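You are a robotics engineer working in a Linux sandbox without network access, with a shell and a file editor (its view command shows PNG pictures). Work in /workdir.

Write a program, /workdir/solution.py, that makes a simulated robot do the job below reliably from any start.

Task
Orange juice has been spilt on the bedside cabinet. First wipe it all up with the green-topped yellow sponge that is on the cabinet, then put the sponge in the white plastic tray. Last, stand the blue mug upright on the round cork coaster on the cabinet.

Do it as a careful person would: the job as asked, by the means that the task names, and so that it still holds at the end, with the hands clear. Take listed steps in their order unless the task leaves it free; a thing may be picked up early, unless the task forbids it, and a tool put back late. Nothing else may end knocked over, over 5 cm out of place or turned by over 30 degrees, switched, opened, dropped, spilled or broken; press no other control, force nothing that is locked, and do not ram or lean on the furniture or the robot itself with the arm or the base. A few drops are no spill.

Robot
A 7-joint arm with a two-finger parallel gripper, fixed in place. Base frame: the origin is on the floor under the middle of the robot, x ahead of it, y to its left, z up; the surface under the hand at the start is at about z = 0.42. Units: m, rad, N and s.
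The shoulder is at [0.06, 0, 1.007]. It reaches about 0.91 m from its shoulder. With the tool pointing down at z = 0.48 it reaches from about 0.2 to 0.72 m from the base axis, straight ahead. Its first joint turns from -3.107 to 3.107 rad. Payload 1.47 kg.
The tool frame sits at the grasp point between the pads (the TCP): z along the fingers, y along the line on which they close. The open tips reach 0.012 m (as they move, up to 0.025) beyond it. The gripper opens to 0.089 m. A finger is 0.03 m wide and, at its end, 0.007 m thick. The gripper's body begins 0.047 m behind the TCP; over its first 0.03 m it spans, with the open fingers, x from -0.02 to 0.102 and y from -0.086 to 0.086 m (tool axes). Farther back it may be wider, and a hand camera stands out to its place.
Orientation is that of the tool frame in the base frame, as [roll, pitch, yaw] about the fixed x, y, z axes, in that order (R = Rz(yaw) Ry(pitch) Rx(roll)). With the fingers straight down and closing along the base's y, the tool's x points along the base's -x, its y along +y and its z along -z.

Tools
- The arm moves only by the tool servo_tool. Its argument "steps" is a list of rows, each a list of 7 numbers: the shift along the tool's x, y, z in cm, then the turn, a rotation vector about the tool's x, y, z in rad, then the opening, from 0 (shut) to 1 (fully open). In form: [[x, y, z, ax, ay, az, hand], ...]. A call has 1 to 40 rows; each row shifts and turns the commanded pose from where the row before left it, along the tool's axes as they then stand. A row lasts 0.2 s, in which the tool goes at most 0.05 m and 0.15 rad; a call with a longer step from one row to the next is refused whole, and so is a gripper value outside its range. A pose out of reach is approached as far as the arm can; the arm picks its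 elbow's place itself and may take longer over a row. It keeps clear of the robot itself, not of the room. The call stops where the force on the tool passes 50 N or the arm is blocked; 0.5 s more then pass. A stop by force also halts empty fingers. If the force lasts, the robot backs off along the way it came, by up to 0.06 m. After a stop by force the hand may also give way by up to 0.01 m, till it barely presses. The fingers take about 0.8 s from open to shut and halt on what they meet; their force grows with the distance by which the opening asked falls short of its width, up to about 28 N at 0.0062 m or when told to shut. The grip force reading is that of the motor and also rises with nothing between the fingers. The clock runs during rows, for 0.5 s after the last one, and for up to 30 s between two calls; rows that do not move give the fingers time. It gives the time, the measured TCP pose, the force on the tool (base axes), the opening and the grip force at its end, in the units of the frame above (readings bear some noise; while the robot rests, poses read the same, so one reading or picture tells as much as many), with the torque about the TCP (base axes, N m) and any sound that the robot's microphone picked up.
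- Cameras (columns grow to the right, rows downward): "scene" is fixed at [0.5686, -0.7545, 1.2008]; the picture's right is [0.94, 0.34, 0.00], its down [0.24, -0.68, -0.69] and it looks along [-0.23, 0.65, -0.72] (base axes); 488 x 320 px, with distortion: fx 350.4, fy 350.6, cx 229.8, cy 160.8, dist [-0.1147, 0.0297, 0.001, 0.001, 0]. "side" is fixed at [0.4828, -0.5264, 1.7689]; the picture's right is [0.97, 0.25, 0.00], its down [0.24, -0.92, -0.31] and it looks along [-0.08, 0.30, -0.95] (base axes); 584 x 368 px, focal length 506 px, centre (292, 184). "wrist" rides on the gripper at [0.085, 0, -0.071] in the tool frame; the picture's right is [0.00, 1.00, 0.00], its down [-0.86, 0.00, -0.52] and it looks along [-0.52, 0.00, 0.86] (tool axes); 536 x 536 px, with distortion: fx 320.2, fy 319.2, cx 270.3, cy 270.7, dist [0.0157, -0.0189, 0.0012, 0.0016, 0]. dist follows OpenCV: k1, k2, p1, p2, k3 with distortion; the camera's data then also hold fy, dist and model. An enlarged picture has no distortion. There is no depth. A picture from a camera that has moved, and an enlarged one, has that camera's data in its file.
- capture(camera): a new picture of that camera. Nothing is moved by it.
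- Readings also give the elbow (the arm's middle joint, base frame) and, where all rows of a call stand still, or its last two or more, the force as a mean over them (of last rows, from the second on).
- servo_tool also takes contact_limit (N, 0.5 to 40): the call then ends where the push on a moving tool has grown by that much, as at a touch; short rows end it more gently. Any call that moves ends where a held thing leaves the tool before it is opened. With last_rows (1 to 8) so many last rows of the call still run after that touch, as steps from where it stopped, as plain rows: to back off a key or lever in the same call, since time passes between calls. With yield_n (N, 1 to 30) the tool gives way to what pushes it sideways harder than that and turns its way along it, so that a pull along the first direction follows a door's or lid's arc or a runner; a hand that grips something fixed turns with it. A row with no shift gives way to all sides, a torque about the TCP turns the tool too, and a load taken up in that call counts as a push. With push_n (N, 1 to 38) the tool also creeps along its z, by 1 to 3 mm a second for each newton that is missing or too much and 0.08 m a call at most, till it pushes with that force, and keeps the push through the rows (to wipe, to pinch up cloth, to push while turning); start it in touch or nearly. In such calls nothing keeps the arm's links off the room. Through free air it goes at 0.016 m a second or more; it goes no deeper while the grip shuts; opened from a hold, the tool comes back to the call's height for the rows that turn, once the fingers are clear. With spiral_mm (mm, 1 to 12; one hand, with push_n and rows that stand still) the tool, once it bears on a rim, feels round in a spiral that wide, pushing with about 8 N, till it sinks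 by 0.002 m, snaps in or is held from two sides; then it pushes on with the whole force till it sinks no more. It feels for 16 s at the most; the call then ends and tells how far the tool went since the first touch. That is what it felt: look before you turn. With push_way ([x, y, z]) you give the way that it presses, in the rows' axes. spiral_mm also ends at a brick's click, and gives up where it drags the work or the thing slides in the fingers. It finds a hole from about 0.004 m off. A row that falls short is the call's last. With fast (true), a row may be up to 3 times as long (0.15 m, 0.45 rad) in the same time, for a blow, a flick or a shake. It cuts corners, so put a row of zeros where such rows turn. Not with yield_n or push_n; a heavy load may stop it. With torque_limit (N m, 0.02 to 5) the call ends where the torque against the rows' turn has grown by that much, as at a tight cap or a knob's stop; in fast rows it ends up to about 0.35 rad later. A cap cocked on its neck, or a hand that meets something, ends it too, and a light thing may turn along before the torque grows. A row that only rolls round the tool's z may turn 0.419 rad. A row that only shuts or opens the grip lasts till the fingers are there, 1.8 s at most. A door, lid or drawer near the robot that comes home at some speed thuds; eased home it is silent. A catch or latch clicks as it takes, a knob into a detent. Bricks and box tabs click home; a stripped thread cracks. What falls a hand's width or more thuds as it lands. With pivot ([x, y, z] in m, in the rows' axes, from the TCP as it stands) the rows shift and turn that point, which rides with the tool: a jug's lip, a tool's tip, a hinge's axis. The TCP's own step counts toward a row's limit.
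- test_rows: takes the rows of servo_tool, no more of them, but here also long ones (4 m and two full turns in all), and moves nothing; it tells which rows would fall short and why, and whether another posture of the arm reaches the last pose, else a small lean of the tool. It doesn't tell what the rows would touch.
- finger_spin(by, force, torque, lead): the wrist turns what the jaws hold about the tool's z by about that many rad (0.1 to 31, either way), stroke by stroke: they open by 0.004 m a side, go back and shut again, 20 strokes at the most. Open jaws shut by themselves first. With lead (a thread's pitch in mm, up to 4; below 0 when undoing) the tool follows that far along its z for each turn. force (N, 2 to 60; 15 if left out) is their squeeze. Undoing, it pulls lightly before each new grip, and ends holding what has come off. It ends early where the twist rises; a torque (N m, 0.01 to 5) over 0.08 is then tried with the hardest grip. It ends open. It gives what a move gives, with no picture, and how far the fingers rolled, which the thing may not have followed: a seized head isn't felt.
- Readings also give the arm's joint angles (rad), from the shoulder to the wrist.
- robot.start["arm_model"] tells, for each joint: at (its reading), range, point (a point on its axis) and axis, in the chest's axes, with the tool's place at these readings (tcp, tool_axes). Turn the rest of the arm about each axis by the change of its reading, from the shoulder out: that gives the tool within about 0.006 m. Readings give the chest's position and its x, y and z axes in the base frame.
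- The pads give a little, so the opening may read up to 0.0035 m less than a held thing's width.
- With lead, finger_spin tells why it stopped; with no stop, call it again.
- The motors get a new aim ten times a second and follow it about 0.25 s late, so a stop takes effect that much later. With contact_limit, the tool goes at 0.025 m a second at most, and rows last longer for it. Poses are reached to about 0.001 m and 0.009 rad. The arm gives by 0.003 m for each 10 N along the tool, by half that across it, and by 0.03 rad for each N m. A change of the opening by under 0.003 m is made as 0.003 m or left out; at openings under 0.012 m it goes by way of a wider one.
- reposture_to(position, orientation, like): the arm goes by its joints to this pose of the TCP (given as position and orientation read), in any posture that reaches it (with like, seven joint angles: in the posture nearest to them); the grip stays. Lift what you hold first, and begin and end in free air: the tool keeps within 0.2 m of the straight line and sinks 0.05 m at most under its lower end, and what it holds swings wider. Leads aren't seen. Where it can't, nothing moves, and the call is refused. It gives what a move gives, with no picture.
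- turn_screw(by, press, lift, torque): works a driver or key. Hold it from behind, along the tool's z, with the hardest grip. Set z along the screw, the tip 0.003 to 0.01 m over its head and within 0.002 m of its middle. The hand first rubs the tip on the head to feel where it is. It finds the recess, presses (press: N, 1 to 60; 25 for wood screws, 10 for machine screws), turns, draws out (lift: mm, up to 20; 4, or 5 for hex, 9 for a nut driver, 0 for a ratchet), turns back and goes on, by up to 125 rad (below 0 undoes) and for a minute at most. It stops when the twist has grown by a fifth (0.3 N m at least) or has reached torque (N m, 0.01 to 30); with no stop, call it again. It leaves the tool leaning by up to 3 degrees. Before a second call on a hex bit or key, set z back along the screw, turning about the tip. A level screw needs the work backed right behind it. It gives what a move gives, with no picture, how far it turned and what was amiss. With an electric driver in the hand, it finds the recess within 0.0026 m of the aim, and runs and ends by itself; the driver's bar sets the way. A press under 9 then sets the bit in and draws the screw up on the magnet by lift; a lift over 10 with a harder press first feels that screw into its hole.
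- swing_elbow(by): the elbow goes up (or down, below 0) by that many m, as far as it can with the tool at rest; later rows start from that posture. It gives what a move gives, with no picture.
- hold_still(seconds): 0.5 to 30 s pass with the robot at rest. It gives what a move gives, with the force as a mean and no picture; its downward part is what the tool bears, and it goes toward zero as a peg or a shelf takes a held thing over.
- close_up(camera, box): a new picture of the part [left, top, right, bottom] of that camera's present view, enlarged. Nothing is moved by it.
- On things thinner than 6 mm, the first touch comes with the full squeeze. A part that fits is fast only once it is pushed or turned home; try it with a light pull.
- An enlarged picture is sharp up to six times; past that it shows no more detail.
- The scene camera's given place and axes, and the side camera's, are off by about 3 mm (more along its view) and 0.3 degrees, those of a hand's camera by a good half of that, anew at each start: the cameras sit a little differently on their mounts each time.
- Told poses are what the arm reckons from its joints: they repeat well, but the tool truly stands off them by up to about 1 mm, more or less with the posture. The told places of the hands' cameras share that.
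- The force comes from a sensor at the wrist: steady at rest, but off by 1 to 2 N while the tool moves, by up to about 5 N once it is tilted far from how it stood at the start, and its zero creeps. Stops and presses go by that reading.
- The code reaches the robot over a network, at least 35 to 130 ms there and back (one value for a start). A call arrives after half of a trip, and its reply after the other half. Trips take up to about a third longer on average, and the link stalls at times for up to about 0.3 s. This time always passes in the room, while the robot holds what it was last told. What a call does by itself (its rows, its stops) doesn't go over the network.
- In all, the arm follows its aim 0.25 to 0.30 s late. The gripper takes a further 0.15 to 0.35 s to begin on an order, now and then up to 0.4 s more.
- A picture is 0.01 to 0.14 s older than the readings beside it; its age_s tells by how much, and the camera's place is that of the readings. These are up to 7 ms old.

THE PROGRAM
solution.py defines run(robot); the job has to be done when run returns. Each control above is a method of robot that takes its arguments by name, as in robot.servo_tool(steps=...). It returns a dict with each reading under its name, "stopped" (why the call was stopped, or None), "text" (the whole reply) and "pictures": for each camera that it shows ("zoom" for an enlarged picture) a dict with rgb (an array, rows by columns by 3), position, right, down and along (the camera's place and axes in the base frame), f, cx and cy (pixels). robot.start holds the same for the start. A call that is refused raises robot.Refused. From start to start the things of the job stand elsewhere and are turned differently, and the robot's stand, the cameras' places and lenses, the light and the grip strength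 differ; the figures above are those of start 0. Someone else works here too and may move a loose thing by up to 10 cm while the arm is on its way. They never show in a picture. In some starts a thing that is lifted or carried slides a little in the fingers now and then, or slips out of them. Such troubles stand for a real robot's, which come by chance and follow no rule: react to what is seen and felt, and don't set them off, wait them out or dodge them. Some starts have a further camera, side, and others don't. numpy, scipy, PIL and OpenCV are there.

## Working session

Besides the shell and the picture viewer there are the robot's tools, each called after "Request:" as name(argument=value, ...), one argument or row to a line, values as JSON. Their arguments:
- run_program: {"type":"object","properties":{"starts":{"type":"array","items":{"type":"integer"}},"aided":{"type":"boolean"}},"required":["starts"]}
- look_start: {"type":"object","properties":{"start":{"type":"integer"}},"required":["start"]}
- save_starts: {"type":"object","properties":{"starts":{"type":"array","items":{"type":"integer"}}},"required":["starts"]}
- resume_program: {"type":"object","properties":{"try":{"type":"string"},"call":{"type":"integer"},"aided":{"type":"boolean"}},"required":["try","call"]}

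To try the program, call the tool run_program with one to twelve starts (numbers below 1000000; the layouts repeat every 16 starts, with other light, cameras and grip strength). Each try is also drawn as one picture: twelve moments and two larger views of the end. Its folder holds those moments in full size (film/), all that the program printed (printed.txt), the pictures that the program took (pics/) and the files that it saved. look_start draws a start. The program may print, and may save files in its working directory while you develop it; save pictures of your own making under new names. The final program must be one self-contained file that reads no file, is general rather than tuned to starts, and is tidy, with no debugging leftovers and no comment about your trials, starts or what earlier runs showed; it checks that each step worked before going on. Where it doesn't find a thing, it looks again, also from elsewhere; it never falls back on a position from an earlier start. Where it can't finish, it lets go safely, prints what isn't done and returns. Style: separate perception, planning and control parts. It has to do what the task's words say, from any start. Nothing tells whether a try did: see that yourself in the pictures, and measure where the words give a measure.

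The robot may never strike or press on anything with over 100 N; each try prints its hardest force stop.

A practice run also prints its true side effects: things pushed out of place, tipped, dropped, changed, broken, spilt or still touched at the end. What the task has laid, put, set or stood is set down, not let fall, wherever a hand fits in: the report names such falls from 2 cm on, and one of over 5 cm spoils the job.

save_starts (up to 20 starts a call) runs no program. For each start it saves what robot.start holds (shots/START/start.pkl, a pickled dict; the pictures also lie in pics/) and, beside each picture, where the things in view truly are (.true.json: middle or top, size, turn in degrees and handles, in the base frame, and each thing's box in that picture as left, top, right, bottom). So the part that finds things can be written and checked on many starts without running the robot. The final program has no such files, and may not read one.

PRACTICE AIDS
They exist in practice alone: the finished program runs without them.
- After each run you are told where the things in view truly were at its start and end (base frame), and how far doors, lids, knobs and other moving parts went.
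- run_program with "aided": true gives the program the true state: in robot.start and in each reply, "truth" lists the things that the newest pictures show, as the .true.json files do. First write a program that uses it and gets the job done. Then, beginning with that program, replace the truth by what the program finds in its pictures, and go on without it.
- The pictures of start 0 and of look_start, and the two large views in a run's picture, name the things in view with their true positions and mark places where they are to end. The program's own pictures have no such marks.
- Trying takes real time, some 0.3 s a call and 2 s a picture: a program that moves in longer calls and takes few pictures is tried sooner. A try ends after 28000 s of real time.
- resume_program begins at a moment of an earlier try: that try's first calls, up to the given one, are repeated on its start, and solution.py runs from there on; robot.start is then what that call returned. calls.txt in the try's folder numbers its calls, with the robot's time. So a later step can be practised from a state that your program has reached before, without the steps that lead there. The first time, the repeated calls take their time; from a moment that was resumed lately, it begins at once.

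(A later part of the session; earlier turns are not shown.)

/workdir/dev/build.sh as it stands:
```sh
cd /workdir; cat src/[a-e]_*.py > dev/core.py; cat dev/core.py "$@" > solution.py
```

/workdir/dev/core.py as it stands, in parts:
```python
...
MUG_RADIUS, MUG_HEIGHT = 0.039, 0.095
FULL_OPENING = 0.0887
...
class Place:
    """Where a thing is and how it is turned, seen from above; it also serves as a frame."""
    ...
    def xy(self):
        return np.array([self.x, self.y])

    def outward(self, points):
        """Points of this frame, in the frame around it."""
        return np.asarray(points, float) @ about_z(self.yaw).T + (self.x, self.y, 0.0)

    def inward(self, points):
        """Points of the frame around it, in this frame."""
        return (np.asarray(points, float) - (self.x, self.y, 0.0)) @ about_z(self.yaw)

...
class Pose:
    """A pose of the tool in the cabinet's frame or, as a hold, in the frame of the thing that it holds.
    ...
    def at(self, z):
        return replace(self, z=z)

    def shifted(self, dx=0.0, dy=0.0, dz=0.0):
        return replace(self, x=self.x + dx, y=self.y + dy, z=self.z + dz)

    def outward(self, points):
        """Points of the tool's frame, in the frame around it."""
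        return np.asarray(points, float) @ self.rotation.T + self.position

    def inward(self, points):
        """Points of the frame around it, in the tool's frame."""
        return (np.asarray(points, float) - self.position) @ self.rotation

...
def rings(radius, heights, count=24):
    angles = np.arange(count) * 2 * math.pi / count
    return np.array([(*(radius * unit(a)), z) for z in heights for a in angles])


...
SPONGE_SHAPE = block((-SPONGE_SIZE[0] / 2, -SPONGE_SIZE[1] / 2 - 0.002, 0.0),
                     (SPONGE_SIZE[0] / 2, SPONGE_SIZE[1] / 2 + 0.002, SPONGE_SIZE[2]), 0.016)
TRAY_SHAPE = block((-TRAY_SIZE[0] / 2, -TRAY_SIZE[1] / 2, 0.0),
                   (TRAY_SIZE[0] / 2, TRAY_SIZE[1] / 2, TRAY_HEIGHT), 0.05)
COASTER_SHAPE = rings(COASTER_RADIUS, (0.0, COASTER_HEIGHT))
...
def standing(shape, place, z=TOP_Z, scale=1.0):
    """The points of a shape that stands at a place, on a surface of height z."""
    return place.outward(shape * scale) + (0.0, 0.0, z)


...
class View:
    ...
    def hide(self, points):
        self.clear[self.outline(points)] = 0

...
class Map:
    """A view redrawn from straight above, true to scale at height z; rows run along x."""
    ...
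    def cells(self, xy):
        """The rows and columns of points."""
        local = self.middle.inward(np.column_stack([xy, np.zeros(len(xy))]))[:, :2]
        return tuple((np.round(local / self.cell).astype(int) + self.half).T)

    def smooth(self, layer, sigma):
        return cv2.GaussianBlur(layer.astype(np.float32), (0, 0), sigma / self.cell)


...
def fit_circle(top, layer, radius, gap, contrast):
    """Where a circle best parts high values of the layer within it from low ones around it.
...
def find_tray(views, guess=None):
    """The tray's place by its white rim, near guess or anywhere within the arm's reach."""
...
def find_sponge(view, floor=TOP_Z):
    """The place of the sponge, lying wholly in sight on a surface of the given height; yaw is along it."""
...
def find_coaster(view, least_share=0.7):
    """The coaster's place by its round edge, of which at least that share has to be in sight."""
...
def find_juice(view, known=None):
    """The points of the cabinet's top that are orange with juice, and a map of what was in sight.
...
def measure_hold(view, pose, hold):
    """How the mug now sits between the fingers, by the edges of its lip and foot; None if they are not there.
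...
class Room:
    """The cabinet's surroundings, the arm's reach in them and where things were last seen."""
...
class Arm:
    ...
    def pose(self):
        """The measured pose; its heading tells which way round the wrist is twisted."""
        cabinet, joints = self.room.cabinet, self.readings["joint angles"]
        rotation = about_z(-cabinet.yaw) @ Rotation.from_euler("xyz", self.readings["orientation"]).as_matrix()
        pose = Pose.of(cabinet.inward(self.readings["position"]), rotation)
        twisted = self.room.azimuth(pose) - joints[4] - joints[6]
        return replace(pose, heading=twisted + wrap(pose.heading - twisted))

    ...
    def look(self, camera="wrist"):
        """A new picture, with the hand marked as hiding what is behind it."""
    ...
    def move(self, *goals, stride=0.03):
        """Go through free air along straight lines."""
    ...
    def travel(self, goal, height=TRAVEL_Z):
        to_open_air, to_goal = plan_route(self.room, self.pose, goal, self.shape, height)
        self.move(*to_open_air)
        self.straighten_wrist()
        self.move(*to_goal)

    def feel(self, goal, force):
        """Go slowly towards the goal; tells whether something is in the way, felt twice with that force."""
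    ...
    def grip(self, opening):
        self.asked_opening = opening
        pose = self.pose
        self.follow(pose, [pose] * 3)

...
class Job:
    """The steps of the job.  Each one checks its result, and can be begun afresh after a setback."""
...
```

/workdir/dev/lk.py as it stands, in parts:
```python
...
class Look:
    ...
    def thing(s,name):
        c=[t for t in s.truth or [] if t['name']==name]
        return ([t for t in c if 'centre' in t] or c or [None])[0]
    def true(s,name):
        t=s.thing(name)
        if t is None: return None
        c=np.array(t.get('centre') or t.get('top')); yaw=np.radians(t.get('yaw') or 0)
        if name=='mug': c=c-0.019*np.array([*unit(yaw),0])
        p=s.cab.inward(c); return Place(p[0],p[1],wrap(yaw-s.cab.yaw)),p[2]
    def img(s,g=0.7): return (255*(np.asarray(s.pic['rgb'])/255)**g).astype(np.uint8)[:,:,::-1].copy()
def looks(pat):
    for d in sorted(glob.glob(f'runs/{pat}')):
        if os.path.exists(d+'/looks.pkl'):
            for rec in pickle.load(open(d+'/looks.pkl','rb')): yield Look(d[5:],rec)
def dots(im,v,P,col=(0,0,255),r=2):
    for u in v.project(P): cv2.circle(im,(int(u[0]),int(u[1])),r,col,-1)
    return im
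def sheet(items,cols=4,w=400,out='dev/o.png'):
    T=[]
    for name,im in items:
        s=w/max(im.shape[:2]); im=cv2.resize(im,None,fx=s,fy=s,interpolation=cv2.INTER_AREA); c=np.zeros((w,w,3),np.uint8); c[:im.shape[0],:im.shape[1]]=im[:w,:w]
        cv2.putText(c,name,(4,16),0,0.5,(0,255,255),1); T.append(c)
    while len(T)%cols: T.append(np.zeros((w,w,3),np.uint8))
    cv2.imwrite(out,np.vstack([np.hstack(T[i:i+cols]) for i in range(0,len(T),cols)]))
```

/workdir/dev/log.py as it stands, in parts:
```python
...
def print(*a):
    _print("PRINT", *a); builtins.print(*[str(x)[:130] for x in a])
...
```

View /workdir/dev/o.png

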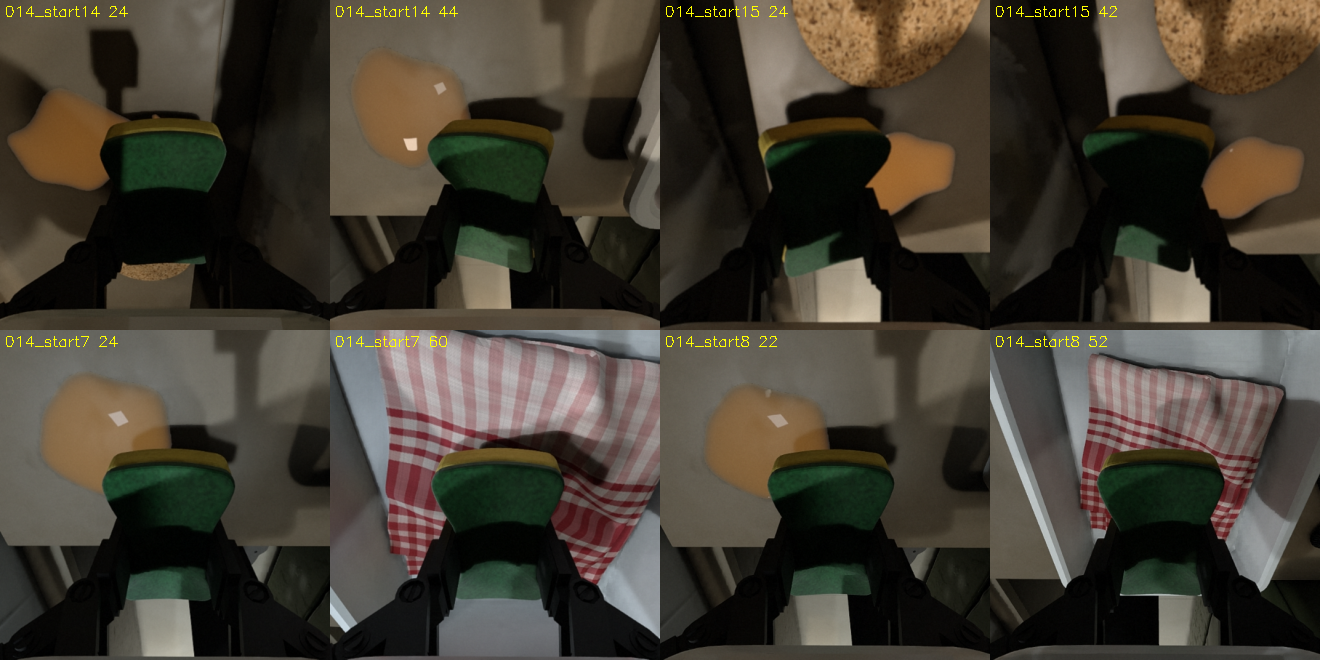

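```bash
cd /workdir && awk '$1>=50 && $1<=84 || /^ / || /^PRINT/' runs/014_start8/log.txt | sed -n '/^50 /,/^84 /p' | cut -c1-150 | grep -v " look<"; grep TEXT runs/014_start8/log.txt | cut -c1-700
```

```text
50 t127 move<travel<hover n15 [0.000 -0.006 0.710 h0 l-0.00] o0.0441 g6 F[-0.5, 0.6, -0.1] J[0.1, 0.5, -0.2, 2.3, 0.3, 0.4, -0.4] W0.213 
      truth sponge [0.003, -0.006, 0.683] None tilt None
51 t130 move<travel<hover n8 [0.003 -0.004 0.560 h0 l-0.00] o0.0441 g6 F[-0.5, 0.1, -0.2] J[-0.1, 0.9, -0.1, 2.1, 0.4, 0.1, -0.5] W0.203 
      truth sponge [0.005, -0.004, 0.533] None tilt None
53 t132 grip<release<check_hold n3 [0.003 -0.004 0.560 h0 l-0.00] o0.0887 g0 F[-0.3, -0.1, 0.1] J[-0.1, 0.9, -0.1, 2.1, 0.4, 0.1, -0.5] W0.203 
     TEXT time: 131.5 | position: [0.5047, -0.0827, 0.5599] | orientation: [3.141, 0.0, 0.0] | ft_force: [-0.3, -0.1, 0.1] | mean force: [-0.68, 0.04,
      MOVED sponge [0.023, 0.001, 0.444] None tilt None
PRINT Setback: the sponge is not in the hand
54 t134 feel<recover n7 [0.003 -0.004 0.580 h0 l-0.00] o0.0887 g0 F[-0.5, 0.0, -0.2] J[-0.0, 0.9, -0.1, 2.1, 0.4, 0.1, -0.5] W0.201 
55 t138 move<travel<look_at n21 [0.001 0.260 0.711 h90 l-0.00] o0.0887 g0 F[-0.9, -0.1, 0.0] J[0.3, 0.5, 0.1, 2.2, -0.1, 0.4, -1.1] W0.199 
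56 t140 move<travel<look_at n4 [-0.000 0.270 0.710 h90 l-0.00] o0.0887 g0 F[-0.6, -0.1, 0.0] J[0.3, 0.5, 0.1, 2.2, -0.1, 0.4, -1.1] W0.196 
58 t144 move<travel<close_in n17 [-0.000 0.002 0.709 h-6 l-0.00] o0.0887 g0 F[-0.5, 0.2, 0.1] J[0.1, 0.5, -0.3, 2.3, 0.3, 0.4, -0.3] W0.212 
59 t147 move<travel<close_in n9 [0.027 0.003 0.558 h-6 l0.00] o0.0887 g0 F[-0.6, 0.0, 0.2] J[-0.0, 1.0, -0.1, 2.0, 0.4, 0.2, -0.4] W0.179 
61 t150 feel<close_in<take_sponge n14 [0.023 -0.000 0.507 h-6 l0.00] o0.0887 g0 F[-0.8, -0.1, 0.2] J[-0.1, 1.1, -0.1, 1.9, 0.4, 0.1, -0.4] W0.181 
63 t154 feel<close_in<take_sponge n12 [0.022 0.001 0.463 h-7 l-0.00] o0.0887 g0 F[-0.9, 0.1, -0.1] J[-0.1, 1.3, -0.0, 1.8, 0.4, 0.1, -0.4] W0.181 
64 t156 grip<take_sponge<stow_sponge n3 [0.023 0.001 0.465 h-7 l-0.00] o0.0447 g8 F[-1.6, 0.4, 3.9] J[-0.1, 1.3, -0.0, 1.8, 0.4, 0.1, -0.4] W0.180 
65 t158 move<take_sponge<stow_sponge n7 [0.022 0.001 0.543 h-7 l-0.00] o0.0441 g6 F[-0.8, 0.1, 0.0] J[-0.0, 1.0, -0.1, 2.0, 0.4, 0.2, -0.4] W0.182 
      truth sponge [0.023, 0.0, 0.517] None tilt None
67 t159 move<travel<hover n3 [0.022 0.001 0.560 h-7 l-0.00] o0.0441 g6 F[-0.8, 0.2, 0.0] J[-0.0, 1.0, -0.1, 2.0, 0.4, 0.2, -0.4] W0.184 
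      truth sponge [0.023, 0.001, 0.534] None tilt None
68 t160 straighten_wrist<travel<hover n0 [0.022 0.002 0.560 h-7 l-0.00] o0.0441 g6 F[-0.7, 0.3, -0.2] J[-0.1, 0.9, -0.0, 2.0, 0.0, 0.1, -0.1] W0.202 
69 t162 move<travel<hover n4 [0.002 -0.005 0.560 h-7 l0.00] o0.0441 g6 F[-0.7, -0.1, -0.2] J[-0.2, 0.9, 0.0, 2.1, 0.0, 0.1, -0.1] W0.197 
      truth sponge [0.004, -0.005, 0.534] None tilt None
72 t163 move<travel<hover n3 [0.002 -0.005 0.560 h-7 l0.00] o0.0441 g6 F[-0.8, 0.1, 0.0] J[-0.2, 0.9, 0.0, 2.1, 0.0, 0.1, -0.1] W0.197 
73 t165 move<travel<hover n4 [-0.009 -0.016 0.560 h-7 l-0.01] o0.0441 g6 F[-0.6, 0.0, 0.1] J[-0.2, 0.9, 0.0, 2.1, 0.0, 0.1, -0.1] W0.188 
      truth sponge [-0.008, -0.016, 0.534] None tilt None
75 t169 feel<set_down<stow_sponge n15 [-0.009 -0.016 0.508 h-7 l0.00] o0.0441 g6 F[-0.8, 0.1, 0.1] J[-0.2, 1.1, -0.0, 2.0, 0.0, 0.0, -0.1] W0.162 
      truth sponge [-0.008, -0.016, 0.482] None tilt None
77 t171 feel<set_down<stow_sponge n8 [-0.009 -0.016 0.483 h-7 l0.00] o0.0441 g6 F[-0.8, -0.1, 0.0] J[-0.2, 1.2, -0.0, 2.0, 0.0, -0.0, -0.1] W0.155 
      truth sponge [-0.007, -0.016, 0.457] None tilt None
79 t173 feel<set_down<stow_sponge n10 [-0.009 -0.015 0.469 h-7 l-0.00] o0.0444 g6 F[-0.7, 0.0, 1.6] J[-0.2, 1.2, 0.0, 1.9, 0.0, -0.0, -0.1] W0.151 sto
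      truth sponge [-0.007, -0.015, 0.445] None tilt None
80 t174 feel<set_down<stow_sponge n7 [-0.008 -0.015 0.468 h-7 l-0.00] o0.0444 g7 F[-0.9, 0.3, 1.9] J[-0.2, 1.2, 0.0, 1.9, 0.0, -0.0, -0.1] W0.152 stop
82 t176 grip<release<set_down n3 [-0.009 -0.015 0.468 h-7 l0.00] o0.0887 g0 F[-0.7, 0.3, -0.1] J[-0.2, 1.2, 0.0, 1.9, 0.0, -0.0, -0.1] W0.151 
83 t179 feel<set_down<stow_sponge n14 [-0.009 -0.015 0.517 h-7 l0.00] o0.0887 g0 F[-0.4, -0.1, 0.1] J[-0.2, 1.1, 0.0, 2.1, 0.0, 0.0, -0.1] W0.165 
84 t182 move<travel<look_at n9 [-0.007 -0.014 0.710 h-7 l-0.00] o0.0887 g0 F[-0.6, 0.2, 0.1] J[-0.2, 0.4, -0.0, 2.3, 0.0, 0.4, -0.1] W0.231 
     TEXT time: 131.5 | position: [0.5047, -0.0827, 0.5599] | orientation: [3.141, 0.0, 0.0] | ft_force: [-0.3, -0.1, 0.1] | mean force: [-0.68, 0.04, 0.09] | torque: [0.03, -0.04, 0.01] | opening: 0.0887 | grasp_force: 0.0 | joint angles: [-0.073, 0.935, -0.052, 2.101, 0.379, 0.113, -0.48] | elbow: [0.3259, -0.022, 1.1389] | joints allow a turn about the tool's z of: [4.189, -3.665] | chest position: [0.0001, -0.0, 1.0069] | chest axes: [[1.0, 0.0, 0.0], [0.0, 1.0, 0.0], [0.0, 0.0, 1.0]] | heard: thud
```

```bash
cd /workdir && python3 - <<'EOF'
import sys; sys.path.insert(0,'dev')
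from lk import *
it=[]
for L in looks('014_start12'):
    if L.n in (68,70,72,75): it.append((f'{L.run} {L.n}',L.img()))
    if L.n==75: print(L.thing('mug'))
for L in looks('014_start7'):
    if L.n in range(119,125) : it.append((f'{L.run} {L.n} {L.who[:20]}',L.img()))
for L in looks('014_start10'):
    if L.n in (83,115) : it.append((f'{L.run} {L.n} {L.who[:20]}',L.img()))
sheet(it[:8],4,330)
EOF
sed -n '/^116 /,/^126 /p' runs/014_start7/log.txt | cut -c1-150
```

```text
{'name': 'mug', 'centre': [0.369, -0.353, 0.451], 'size': [0.116, 0.078, 0.095], 'yaw': 137.0, 'tilt': 89, 'foot_top_z': [0.389, 0.512], 'handles': [[0.329, -0.326, 0.427]]}
116 look<stand_mug<_run_code scene 
117 t240 move<travel<look_at n8 [0.000 -0.101 0.710 h-0 l0.00] o0.0888 g0 F[-0.2, 0.1, 0.1] J[-0.3, 0.5, -0.0, 2.2, 0.1, 0.4, -0.4] W0.211 
118 t243 move<travel<look_at n11 [-0.106 -0.288 0.711 h-0 l0.00] o0.0888 g0 F[-0.1, 0.0, 0.0] J[-0.8, 0.6, -0.1, 2.1, 0.1, 0.5, -0.9] W0.252 
119 look<look_at<search wrist 
120 t245 move<travel<close_in n3 [-0.106 -0.288 0.711 h-0 l0.00] o0.0888 g0 F[0.0, 0.1, -0.1] J[-0.8, 0.6, -0.1, 2.1, 0.1, 0.5, -0.9] W0.253 
121 t248 move<travel<close_in n10 [-0.120 -0.322 0.573 h16 l-0.10] o0.0888 g0 F[0.0, -0.2, -0.2] J[-0.8, 1.0, -0.1, 1.9, -0.1, 0.3, -1.1] W0.124 
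122 look<close_in<take_mug wrist 
123 t250 feel<close_in<take_mug n10 [-0.121 -0.322 0.538 h16 l-0.10] o0.0888 g0 F[0.0, 0.1, -0.1] J[-0.8, 1.1, -0.1, 1.8, -0.1, 0.3, -1.1] W0.089 
124 look<close_in<take_mug wrist 
PRINT Setback: the mug is not where it was
125 t253 feel<recover n12 [-0.121 -0.322 0.580 h16 l-0.10] o0.0888 g0 F[-0.2, -0.1, -0.3] J[-0.8, 1.0, -0.1, 1.9, -0.1, 0.4, -1.1] W0.132 
126 look<stand_mug<_run_code scene 
```

View /workdir/dev/o.png

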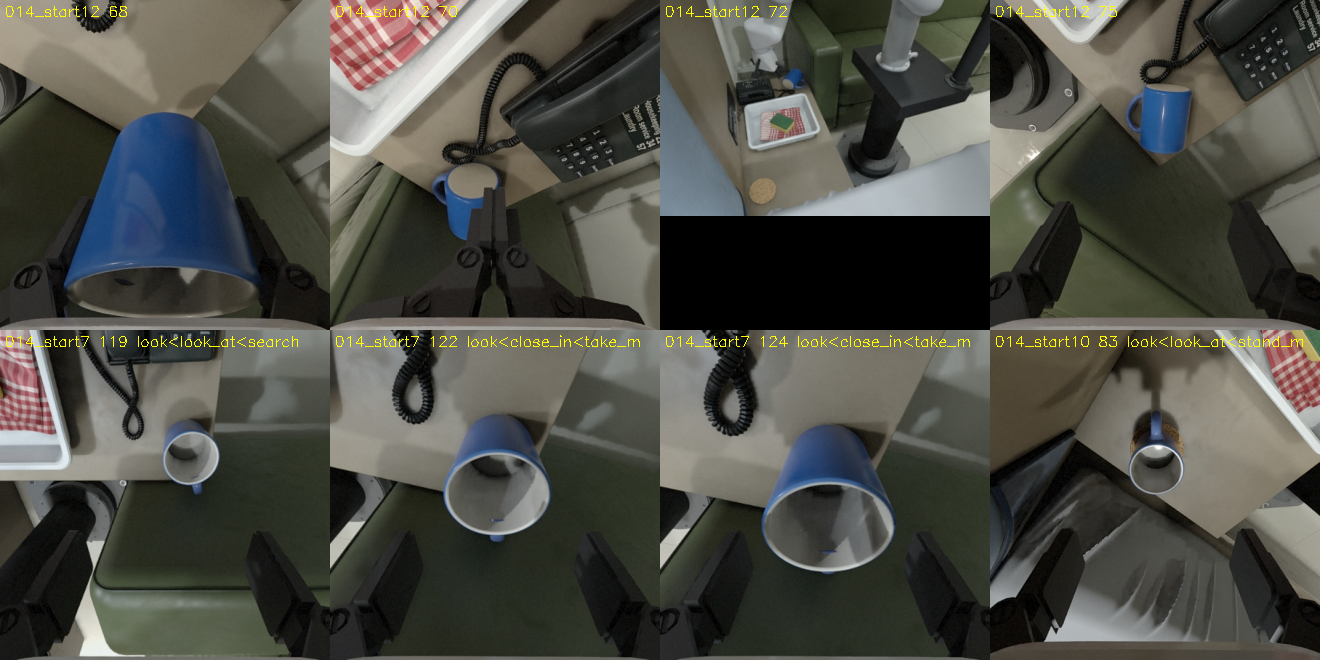

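```bash
cd /workdir && python3 - <<'EOF'
import sys; sys.path.insert(0,'dev')
from lk import *
import core
print('--- sponge readings'); o=[(L.st['opening'],L.st['grasp_force']) for L in looks('01[34]_*') if L.hold and L.hold.z<0.04]; o=np.array(o); print(o.min(0),o.max(0))
print('--- rim at close_in')
def rimq(view,near,floor):
    out=[]
    for size, cell in ((0.25, 0.0008), (0.1, 0.0003)):
        top = Map(view, floor + MUG_HEIGHT - 0.001, (size, size), cell, replace(near, yaw=0.0))
        whiteness = top.smooth(np.log(top.rgb[..., 0] + 8.0), 0.0006)
        near, quality, share = fit_circle(top, whiteness, MUG_RADIUS - 0.0005, 0.0016, 0.3); out+=[quality,share]
    return near,np.round(out,2)
cnt={}
for L in looks('01[34]_*'):
    if 'take_mug' in L.who and 'close_in' in L.who:
        cnt[L.run]=cnt.get(L.run,0)+1
        if cnt[L.run]>2: continue
        m,z=L.true('mug'); r,q=rimq(L.view,m,z-0.0475); print(L.run,L.n,round(L.pose.z,3),((r.xy-m.xy)*1000).round(1),q)
print('--- final check')
for L in looks('01[34]_*'):
    if L.who.startswith('look<look_at<stand_mug'):
        m,z=L.true('mug'); c,_=L.true('coaster'); r,q=rimq(L.view,m,0.426); f=find_coaster(L.view,0.3); print(L.run,L.n,'true off',((m.xy-c.xy)*1000).round(1),'rim err',((r.xy-m.xy)*1000).round(1),q[2:],'coaster err',f and ((f.xy-c.xy)*1000).round(1))
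EOF
```

```text
--- sponge readings
[0.0432 5.1   ] [0.0448 7.3   ]
--- rim at close_in
013_start4 59 0.581 [ 0.5 -0.3] [0.88 1.   0.96 1.  ]
013_start4 61 0.545 [-1.1  1.6] [0.56 1.   0.72 1.  ]
014_start10 60 0.58 [1.1 0. ] [1. 1. 1. 1.]
014_start10 62 0.545 [0.3 0.3] [1. 1. 1. 1.]
014_start11 56 0.575 [-1.1 -3.2] [0.94 1.   0.93 1.  ]
014_start11 58 0.54 [-2.4 -3.2] [0.85 1.   0.85 1.  ]
014_start12 61 0.574 [-4.   1.3] [0.98 1.   1.   1.  ]
014_start12 63 0.54 [-4.5  0.8] [0.94 1.   0.97 1.  ]
014_start13 62 0.574 [-0.3  1.3] [0.85 1.   0.95 1.  ]
014_start13 64 0.541 [-1.6  1.9] [0.69 1.   0.78 1.  ]
014_start15 214 0.571 [-0.8  2.1] [0.74 1.   0.87 1.  ]
014_start15 216 0.538 [-6.4 -0.3] [0.4  1.   0.42 1.  ]
014_start7 122 0.573 [-2.1  0.2] [0.43 1.   0.55 1.  ]
014_start7 124 0.538 [-6.7 -3.2] [0.34 1.   0.35 1.  ]
014_start8 93 0.571 [-3.2 -0.3] [0.92 1.   0.9  1.  ]
014_start8 95 0.537 [-3.5 -0.6] [0.76 1.   0.78 1.  ]
014_start9 93 0.577 [-1.1  0. ] [0.76 1.   0.88 1.  ]
014_start9 95 0.542 [-5.6  2.9] [0.49 1.   0.49 1.  ]
--- final check
013_start4 83 true off [-6.6 -2.2] rim err [-3.7  0. ] [1. 1.] coaster err None
014_start10 83 true off [0.8 1.6] rim err [ 1.6 -1.4] [0.93 1.  ] coaster err [-24.8  32.6]
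014_start10 115 true off [-0.2 -1.4] rim err [ 1.6 -1.4] [0.93 1.  ] coaster err [-27.   28.6]
014_start10 147 true off [ 2.8 -1.4] rim err [ 0.5 -0.8] [0.93 1.  ] coaster err [-23.   29.6]
014_start10 179 true off [1.3 0.1] rim err [ 1.1 -1.1] [0.93 1.  ] coaster err [-25.8  30.8]
014_start10 211 true off [-0.7 -0.9] rim err [ 0.8 -0.8] [0.93 1.  ] coaster err [-28.   29.6]
014_start10 243 true off [0.3 0.1] rim err [ 1.9 -0.6] [0.94 1.  ] coaster err [-25.6  31.6]
014_start10 275 true off [ 2.3 -3.9] rim err [ 1.1 -1.1] [0.93 1.  ] coaster err [-24.8  23.8]
014_start10 307 true off [ 4.5 -4.7] rim err [ 1.6 -1.1] [0.94 1.  ] coaster err [-20.8  23.8]
014_start11 79 true off [-4.   0.8] rim err [0.6 2.9] [1. 1.] coaster err None
014_start13 85 true off [-4.3  2.1] rim err [ 0.8 -0.3] [1. 1.] coaster err None
014_start15 254 true off [-5.7  4.7] rim err [-1.3  3.2] [0.86 1.  ] coaster err None
014_start8 115 true off [-0.5 -2.4] rim err [-2.9  0.8] [0.95 1.  ] coaster err [-38.8  22.6]
014_start8 148 true off [-0.5 -4.5] rim err [-3.2  2.7] [0.99 1.  ] coaster err None
014_start9 116 true off [-4.1 -0.1] rim err [0.  0.5] [1. 1.] coaster err None
```

```bash
cd /workdir && python3 - <<'EOF'
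import sys; sys.path.insert(0,'dev')
from lk import *
it=[]
for run,n in (('014_start7',124),('014_start15',216),('014_start9',95),('014_start10',62)):
    for L in looks(run):
        if L.n==n:
            m,z=L.true('mug'); v=L.view
            top=Map(v,0.42+MUG_HEIGHT-0.001,(0.1,0.1),0.00025,replace(m,yaw=0))
            im=(255*(top.rgb/255)**0.6).astype(np.uint8)[:,:,::-1].copy()
            for a in np.arange(0,6.28,0.2): cv2.circle(im,(int(200+156*np.cos(a)),int(200+156*np.sin(a))),1,(0,0,255),-1)
            it.append((f'{run} {n}',im))
for run,ns in (('014_start15',(229,232)),('014_start10',(226,228))):
    for L in looks(run):
        if L.n in ns:
            h=measure_hold(L.view,L.pose,L.hold); m,z=L.true('mug'); im=L.img(0.6)
            if h:
                for P in (rings(MUG_RADIUS,(0.002,),48),rings(MUG_RADIUS,(MUG_HEIGHT,),48)): dots(im,L.view,L.pose.outward(h.inward(P)))
            print(run,L.n,'true hold z',round(L.pose.z-(z-0.0475),4),'tilt',L.thing('mug')['tilt'],h and np.round(astuple(h),3))
            it.append((f'{run} {L.n}',im))
sheet(it,4,400)
EOF
```

```text
014_start15 229 true hold z 0.0664 tilt 1 [-0.005 -0.     0.061  0.    -0.065  0.   ]
014_start15 232 true hold z 0.0659 tilt 0 [ 0.001  0.     0.066  0.    -0.087  0.   ]
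014_start10 228 true hold z 0.1051 tilt 1 [0.001 0.    0.106 0.    0.01  0.   ]
```

View /workdir/dev/o.png

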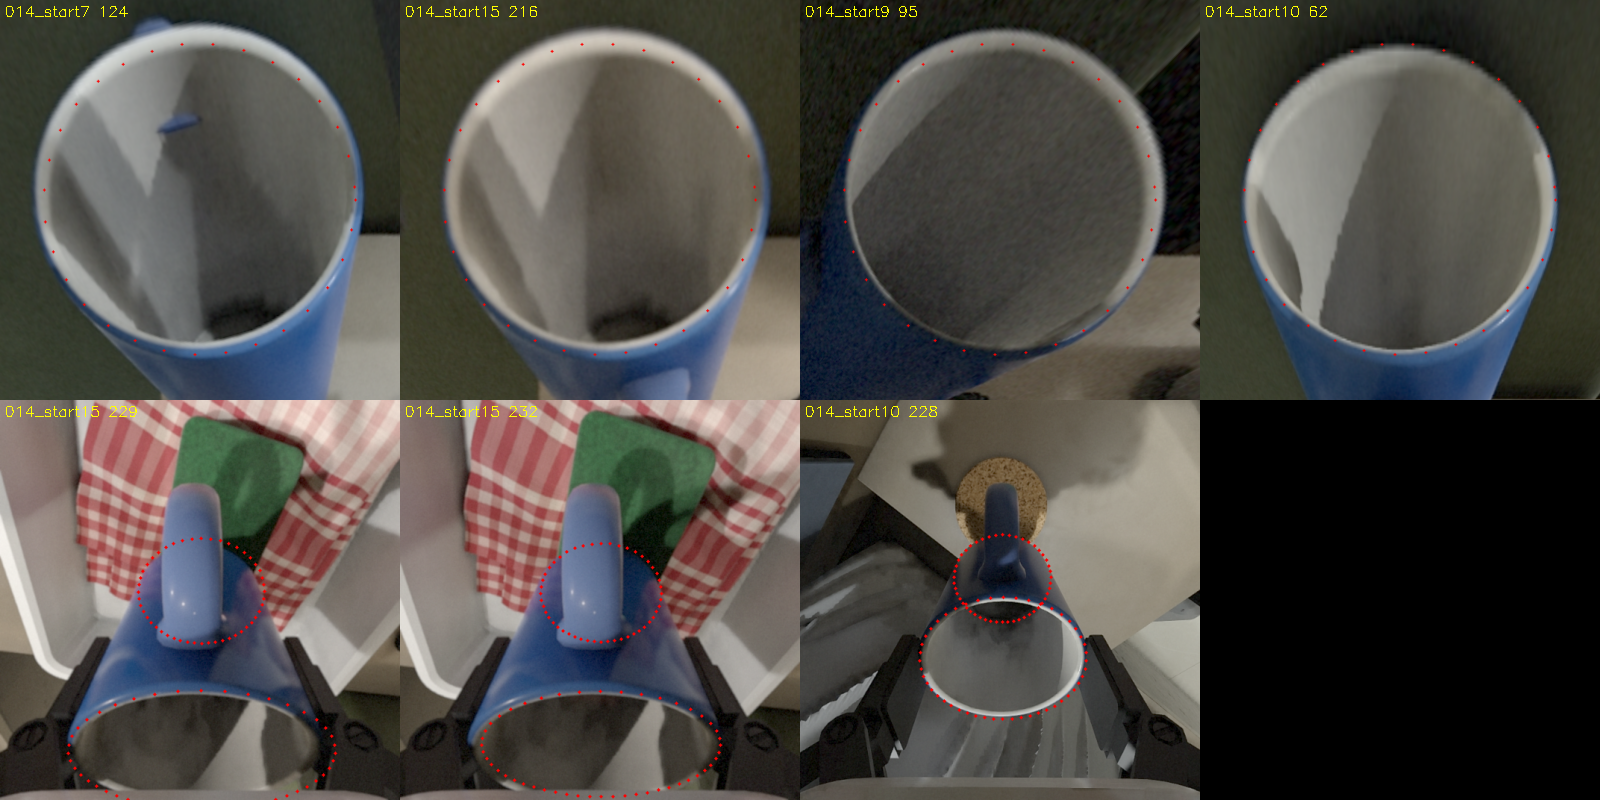

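```bash
cd /workdir && python3 - <<'EOF'
import sys; sys.path.insert(0,'dev')
from lk import *
for L in looks('014_start12'):
    if L.n==75: print(astuple(L.cab)); m=L.thing('mug'); print(m, L.cab.inward(m['centre']), L.cab.inward(m['handles'][0]))
EOF
sed -n 66,73p runs/014_start12/calls.txt | cut -c1-150; cat runs/014_start12/pics/*075*.true.json 2>/dev/null | head -30; ls runs/014_start12/pics | head
```

```text
(np.float64(0.496), np.float64(-0.077), 0.0)
{'name': 'mug', 'centre': [0.369, -0.353, 0.451], 'size': [0.116, 0.078, 0.095], 'yaw': 137.0, 'tilt': 89, 'foot_top_z': [0.389, 0.512], 'handles': [[0.329, -0.326, 0.427]]} [-0.127 -0.276  0.451] [-0.167 -0.249  0.427]
66 160.1 s capture
67 162.8 s servo_tool
68 162.9 s capture
69 166.3 s servo_tool
70 166.4 s capture
71 168.7 s servo_tool
72 168.9 s capture
73 170.9 s servo_tool
000_scene.json
000_scene.png
000_side.json
000_side.png
000_wrist.json
000_wrist.png
001_scene.json
001_scene.png
002_wrist.json
002_wrist.png
```

```bash
cd /workdir && cat > dev/exp1.py <<'EOF'

def run(robot):
    job = Job(robot); arm = job.arm
    arm.readings = robot.hold_still(seconds=0.5)
    room = arm.room = Room(Place(0.496, -0.077, 0.0)); room.tray = Place(0.004, -0.013)
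    arm.grip(FULL_OPENING)
    g = Pose(-0.113, -0.2855, 0.468, math.radians(56))
    arm.travel(g.at(0.54)); arm.look()
    print(arm.feel(g, 4.0), arm.pose); arm.look()
    arm.grip(0.0); print(arm.opening)
    arm.move(arm.pose.shifted(dz=0.035), stride=0.01); print(arm.opening, arm.readings["ft_force"])
    print([t for t in robot.capture(camera="wrist")["truth"] if t["name"] == "mug"])
    print(arm.feel(g.shifted(dz=-0.01), 3.0)); arm.grip(FULL_OPENING)
    arm.move(arm.pose.at(0.6))
EOF
sh dev/build.sh dev/exp1.py
```

```text
(no output)
```

Request:
resume_program(
  try="014_start12",
  call=69,
  aided=true,
)

```text
start 12: the program ran to its end; ended at 190 s after 14 calls; force stops 0; side effects: mug tipped; picture: runs/015_start12/film.png
truly, at the start (base frame, m): sponge middle [0.505, 0.148, 0.436]; white plastic tray middle [0.5, -0.09, 0.45], turned -90.0 degrees; mug middle [0.355, -0.411, 0.467], turned 176.0 degrees; coaster top [0.63, 0.195, 0.426], turned 128.0 degrees; coiled handset cord middle [0.464, -0.297, 0.43]; star key middle [0.523, -0.363, 0.45], slid to -0.0 (shut 0.0, open 0.002); checked cloth middle [0.506, -0.096, 0.429], its own corners [[0.418, 0.008, 0.427], [0.409, -0.011, 0.429], [0.461, 0.008, 0.426], [0.453, 0.014, 0.432]], 26% lying open; seven key middle [0.539, -0.362, 0.451], slid to -0.0 (shut 0.0, open 0.002); zero key middle [0.524, -0.381, 0.45], slid to -0.0 (shut 0.0, open 0.002); telephone handset middle [0.588, -0.313, 0.466], turned -88.0 degrees; eight key middle [0.539, -0.38, 0.451], slid to -0.0 (shut 0.0, open 0.002); four key middle [0.554, -0.362, 0.453], slid to -0.0 (shut 0.0, open 0.002); hash key middle [0.524, -0.398, 0.45], slid to -0.0 (shut 0.0, open 0.002); five key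 middle [0.555, -0.38, 0.453], slid to -0.0 (shut 0.0, open 0.002); nine key middle [0.54, -0.398, 0.451], slid to -0.0 (shut 0.0, open 0.002); one key middle [0.57, -0.361, 0.455], slid to -0.0 (shut 0.0, open 0.002)
truly, at the end (base frame, m): sponge middle [0.495, -0.088, 0.444]; white plastic tray middle [0.5, -0.09, 0.45], turned -90.0 degrees; mug middle [0.367, -0.359, 0.451], turned 145.0 degrees; coaster top [0.63, 0.195, 0.426], turned 128.0 degrees; coiled handset cord middle [0.464, -0.293, 0.43]; star key middle [0.523, -0.363, 0.45], slid to -0.0 (shut 0.0, open 0.002); zero key middle [0.524, -0.381, 0.45], slid to -0.0 (shut 0.0, open 0.002); hash key middle [0.524, -0.398, 0.45], slid to -0.0 (shut 0.0, open 0.002); seven key middle [0.539, -0.362, 0.451], slid to -0.0 (shut 0.0, open 0.002); redial key middle [0.528, -0.419, 0.45], slid to -0.0 (shut 0.0, open 0.002); eight key middle [0.539, -0.38, 0.451], slid to -0.0 (shut 0.0, open 0.002); nine key middle [0.54, -0.398, 0.451], slid to -0.0 (shut 0.0, open 0.002); four key middle [0.554, -0.362, 0.453], slid to -0.0 (shut 0.0, open 0.002); five key middle [0.555, -0.38, 0.453], slid to -0.0 (shut 0.0, open 0.002); mute key middle [0.548, -0.418, 0.452], slid to -0.0 (shut 0.0, open 0.002); six key middle [0.556, -0.397, 0.453], slid to -0.0 (shut 0.0, open 0.002)
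truly, parts that move: star key slides from 0 (shut) to 2 (open) mm: -0 at the start, -0 to -0 on the way, -0 at the end; seven key slides from 0 (shut) to 2 (open) mm: -0 at the start, -0 to -0 on the way, -0 at the end; zero key slides from 0 (shut) to 2 (open) mm: -0 at the start, -0 to -0 on the way, -0 at the end; eight key slides from 0 (shut) to 2 (open) mm: -0 at the start, -0 to -0 on the way, -0 at the end; four key slides from 0 (shut) to 2 (open) mm: -0 at the start, -0 to -0 on the way, -0 at the end; hash key slides from 0 (shut) to 2 (open) mm: -0 at the start, -0 to -0 on the way, -0 at the end; five key slides from 0 (shut) to 2 (open) mm: -0 at the start, -0 to -0 on the way, -0 at the end; nine key slides from 0 (shut) to 2 (open) mm: -0 at the start, -0 to -0 on the way, -0 at the end
False Pose(x=np.float64(-0.11270000000000002), y=np.float64(-0.2858), z=np.float64(0.4678), heading=np.float64(0.972), lean=np.float64(-0.0), roll=np.float64(0.0015926535897925476))
0.0788
0.0788 [0.4, 0.0, -2.7]
[{'name': 'mug', 'centre': [0.367, -0.358, 0.484], 'size': [0.116, 0.078, 0.095], 'yaw': 144.0, 'tilt': 89, 'foot_top_z': [0.423, 0.545], 'handles': [[0.323, -0.336, 0.46]]}]
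True
```

```bash
cd /workdir && python3 - <<'EOF'
import sys; sys.path.insert(0,'dev')
from lk import *
it=[]
for L in looks('014_start9'):
    if 25<=L.n<=45 and L.cam=='wrist':
        s,_=L.true('sponge'); f=find_sponge(L.view); print(L.n,L.who,s.xy.round(3),f and (f.xy.round(3),round(math.degrees(f.yaw))))
        if L.n in (33,34,40,41,42,39): it.append((f'{L.run} {L.n}',L.img()))
for L in looks('014_start14'):
    if 'juice_left' in L.who: it.append((f'{L.run} {L.n}',L.img()))
    if L.n in (139,140): it.append((f'{L.run} {L.n}',L.img()))
sheet(it[:8],4,330)
EOF
```

```text
29 look<look_at<search [-0.148  0.215] (array([-0.151,  0.212]), 180)
32 look<close_in<take_sponge [-0.148  0.215] (array([-0.149,  0.213]), 180)
34 look<close_in<take_sponge [-0.148  0.215] None
38 look<look_at<search [-0.148  0.215] (array([-0.148,  0.213]), 180)
41 look<close_in<take_sponge [-0.148  0.215] (array([-0.149,  0.213]), 180)
43 look<close_in<take_sponge [-0.148  0.215] None
```

View /workdir/dev/o.png

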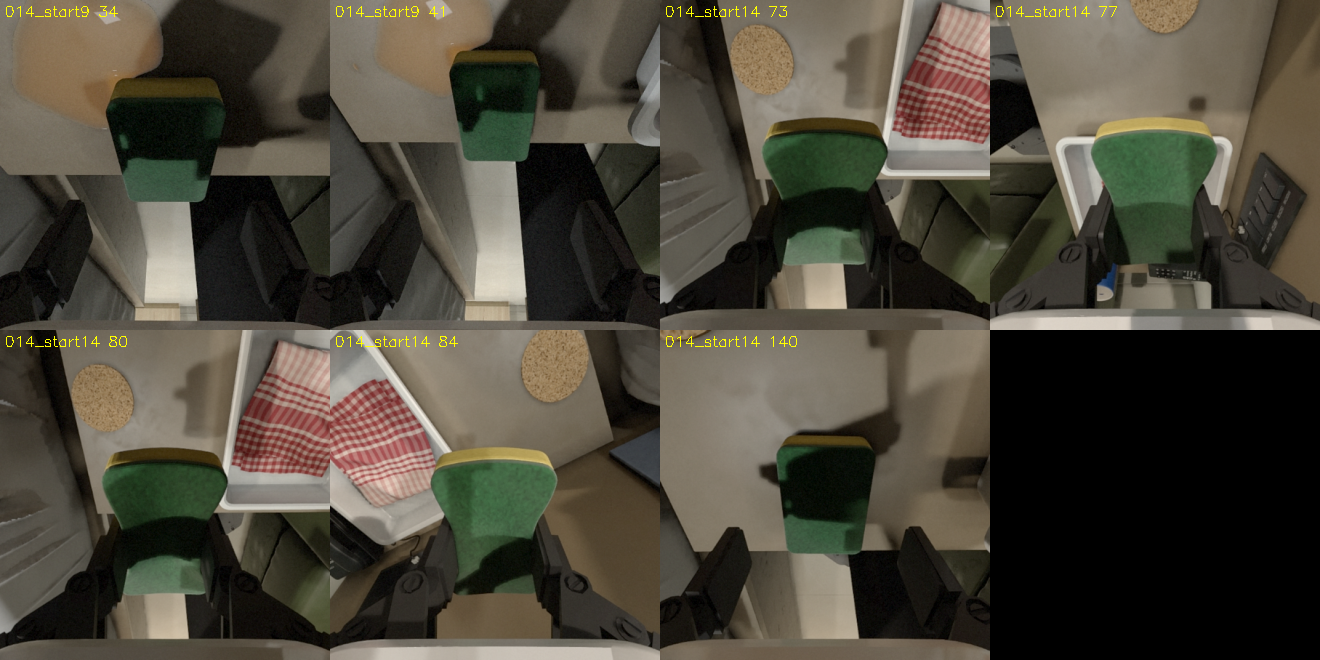

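```bash
cd /workdir && python3 - <<'EOF'
import sys; sys.path.insert(0,'dev')
from lk import *
for run,n,pts in (('014_start9',34,[(170,125),(150,120),(200,125),(270,120),(170,180)]),('014_start14',140,[(165,150),(150,160),(190,160),(220,95),(165,205)]),('014_start15',24,[(165,200),(165,160),(140,105)])):
    for L in looks(run):
        if L.n==n:
            a=np.asarray(L.pic['rgb']).astype(float); k=536/330
            print(run,[ (a[int(y*k)-4:int(y*k)+5,int(x*k)-4:int(x*k)+5].mean((0,1)).round(1).tolist()) for x,y in pts])
spill=None
for L in looks('014_start14'):
    if L.n==8 or (spill is None and L.who.startswith('look<get_b') and L.n>7):
        v=L.view; 
        for sh,nm in ((TRAY_SHAPE*1.04,'white plastic tray'),(COASTER_SHAPE*1.15,'coaster')): v.hide(standing(sh,replace(L.true(nm)[0],yaw=0)))
        v.hide(standing(SPONGE_SHAPE*1.15,find_sponge(v)))
        spill=find_juice(v)[0]; print(L.n,len(spill),spill.min(0),spill.max(0))
    if 'juice_left' in L.who:
        v=L.view; v.hide(L.pose.outward(L.hold.inward(SPONGE_SHAPE)*1.2)); w,top=find_juice(v,spill); un=spill[~top.seen[top.cells(spill)]]
        print(L.n,np.round(astuple(L.pose),2),len(w),len(un),len(un) and (un.min(0),un.max(0)))
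EOF
```

```text
014_start9 [[2.1, 4.2, 2.4], [1.9, 3.8, 1.9], [2.7, 5.3, 2.7], [22.4, 19.2, 14.0], [29.3, 51.1, 33.9]]
014_start14 [[1.3, 2.8, 1.0], [1.5, 3.2, 1.0], [2.0, 3.8, 1.7], [18.1, 13.6, 7.8], [29.1, 57.6, 32.9]]
014_start15 [[3.8, 7.0, 2.9], [3.0, 6.6, 2.3], [12.8, 9.0, 4.4]]
8 1959 [-0.142  0.096] [0.188 0.334]
73 [-0.03  0.21  0.71  0.    0.   -0.  ] 7973 1907 (array([-0.142,  0.096]), array([0.188, 0.334]))
77 [ 0.02  0.16  0.71  1.57 -0.01 -0.  ] 698 426 (array([-0.122,  0.096]), array([0.188, 0.334]))
80 [-0.02  0.21  0.71 -0.    0.   -0.  ] 8019 1865 (array([-0.142,  0.096]), array([0.188, 0.334]))
84 [ 0.08  0.19  0.71  2.62 -0.01 -0.  ] 9024 1951 (array([-0.142,  0.096]), array([0.188, 0.334]))
```

```bash
cd /workdir && cat > dev/t6.py <<'EOF'
import sys; sys.path.insert(0,'dev')
from lk import *
it=[]; done=set()
for L in looks(sys.argv[1]):
    if L.who.startswith('look<get_b') and L.cam=='wrist' and L.pose.z>0.78 and abs(L.pose.y-0.26)<0.05:
        last=L
    elif 'last' in dir() and last is not None and last.run==L.run and 'get_b' not in L.who:
        K=last; last=None; v=K.view
        tray=find_tray([v],Place()); co=find_coaster(v); sp=find_sponge(v)
        for sh,p in ((TRAY_SHAPE*1.04,tray),(COASTER_SHAPE*1.15,co),(SPONGE_SHAPE*1.15,sp)): v.hide(standing(sh,p))
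        w,top=find_juice(v); t=K.true('white plastic tray')[0]
        print(K.run,len(w),w.min(0),w.max(0),'cab err',(t.xy-(0.005,-0.01)).round(4),round(math.degrees(t.yaw)+90,1))
        im=(255*(top.rgb/255)**0.7).astype(np.uint8)[:,:,::-1].copy(); im[top.cells(w)]=(255,0,255); it.append((K.run,cv2.resize(im[:,180:],None,fx=2,fy=2)))
sheet(it,5,280)
EOF
python3 dev/t6.py '01[34]_*'
```

```text
013_start4 1548 [-0.142  0.214] [-0.056  0.336] cab err [-0.0019  0.0009] 0.0
014_start10 1419 [-0.14   0.212] [-0.058  0.306] cab err [-0.006  0.   ] 0.0
014_start11 1394 [-0.14  0.21] [-0.056  0.302] cab err [-0.007 -0.002] 0.0
014_start12 1597 [-0.14   0.208] [-0.056  0.33 ] cab err [-0.001 -0.003] 0.0
014_start13 1424 [-0.142  0.214] [-0.058  0.306] cab err [-0.004  0.001] 0.0
014_start14 1963 [-0.142  0.094] [0.188 0.334] cab err [0.     0.0009] 0.0
014_start15 1607 [-0.14   0.212] [-0.052  0.338] cab err [0.002 0.001] 0.0
014_start7 1431 [-0.142  0.214] [-0.058  0.308] cab err [-0.005  0.001] 0.0
014_start8 1436 [-0.14  0.21] [-0.056  0.304] cab err [-0.007 -0.001] 0.0
014_start9 1462 [-0.14   0.214] [-0.056  0.308] cab err [-0.003  0.003] 0.0
```

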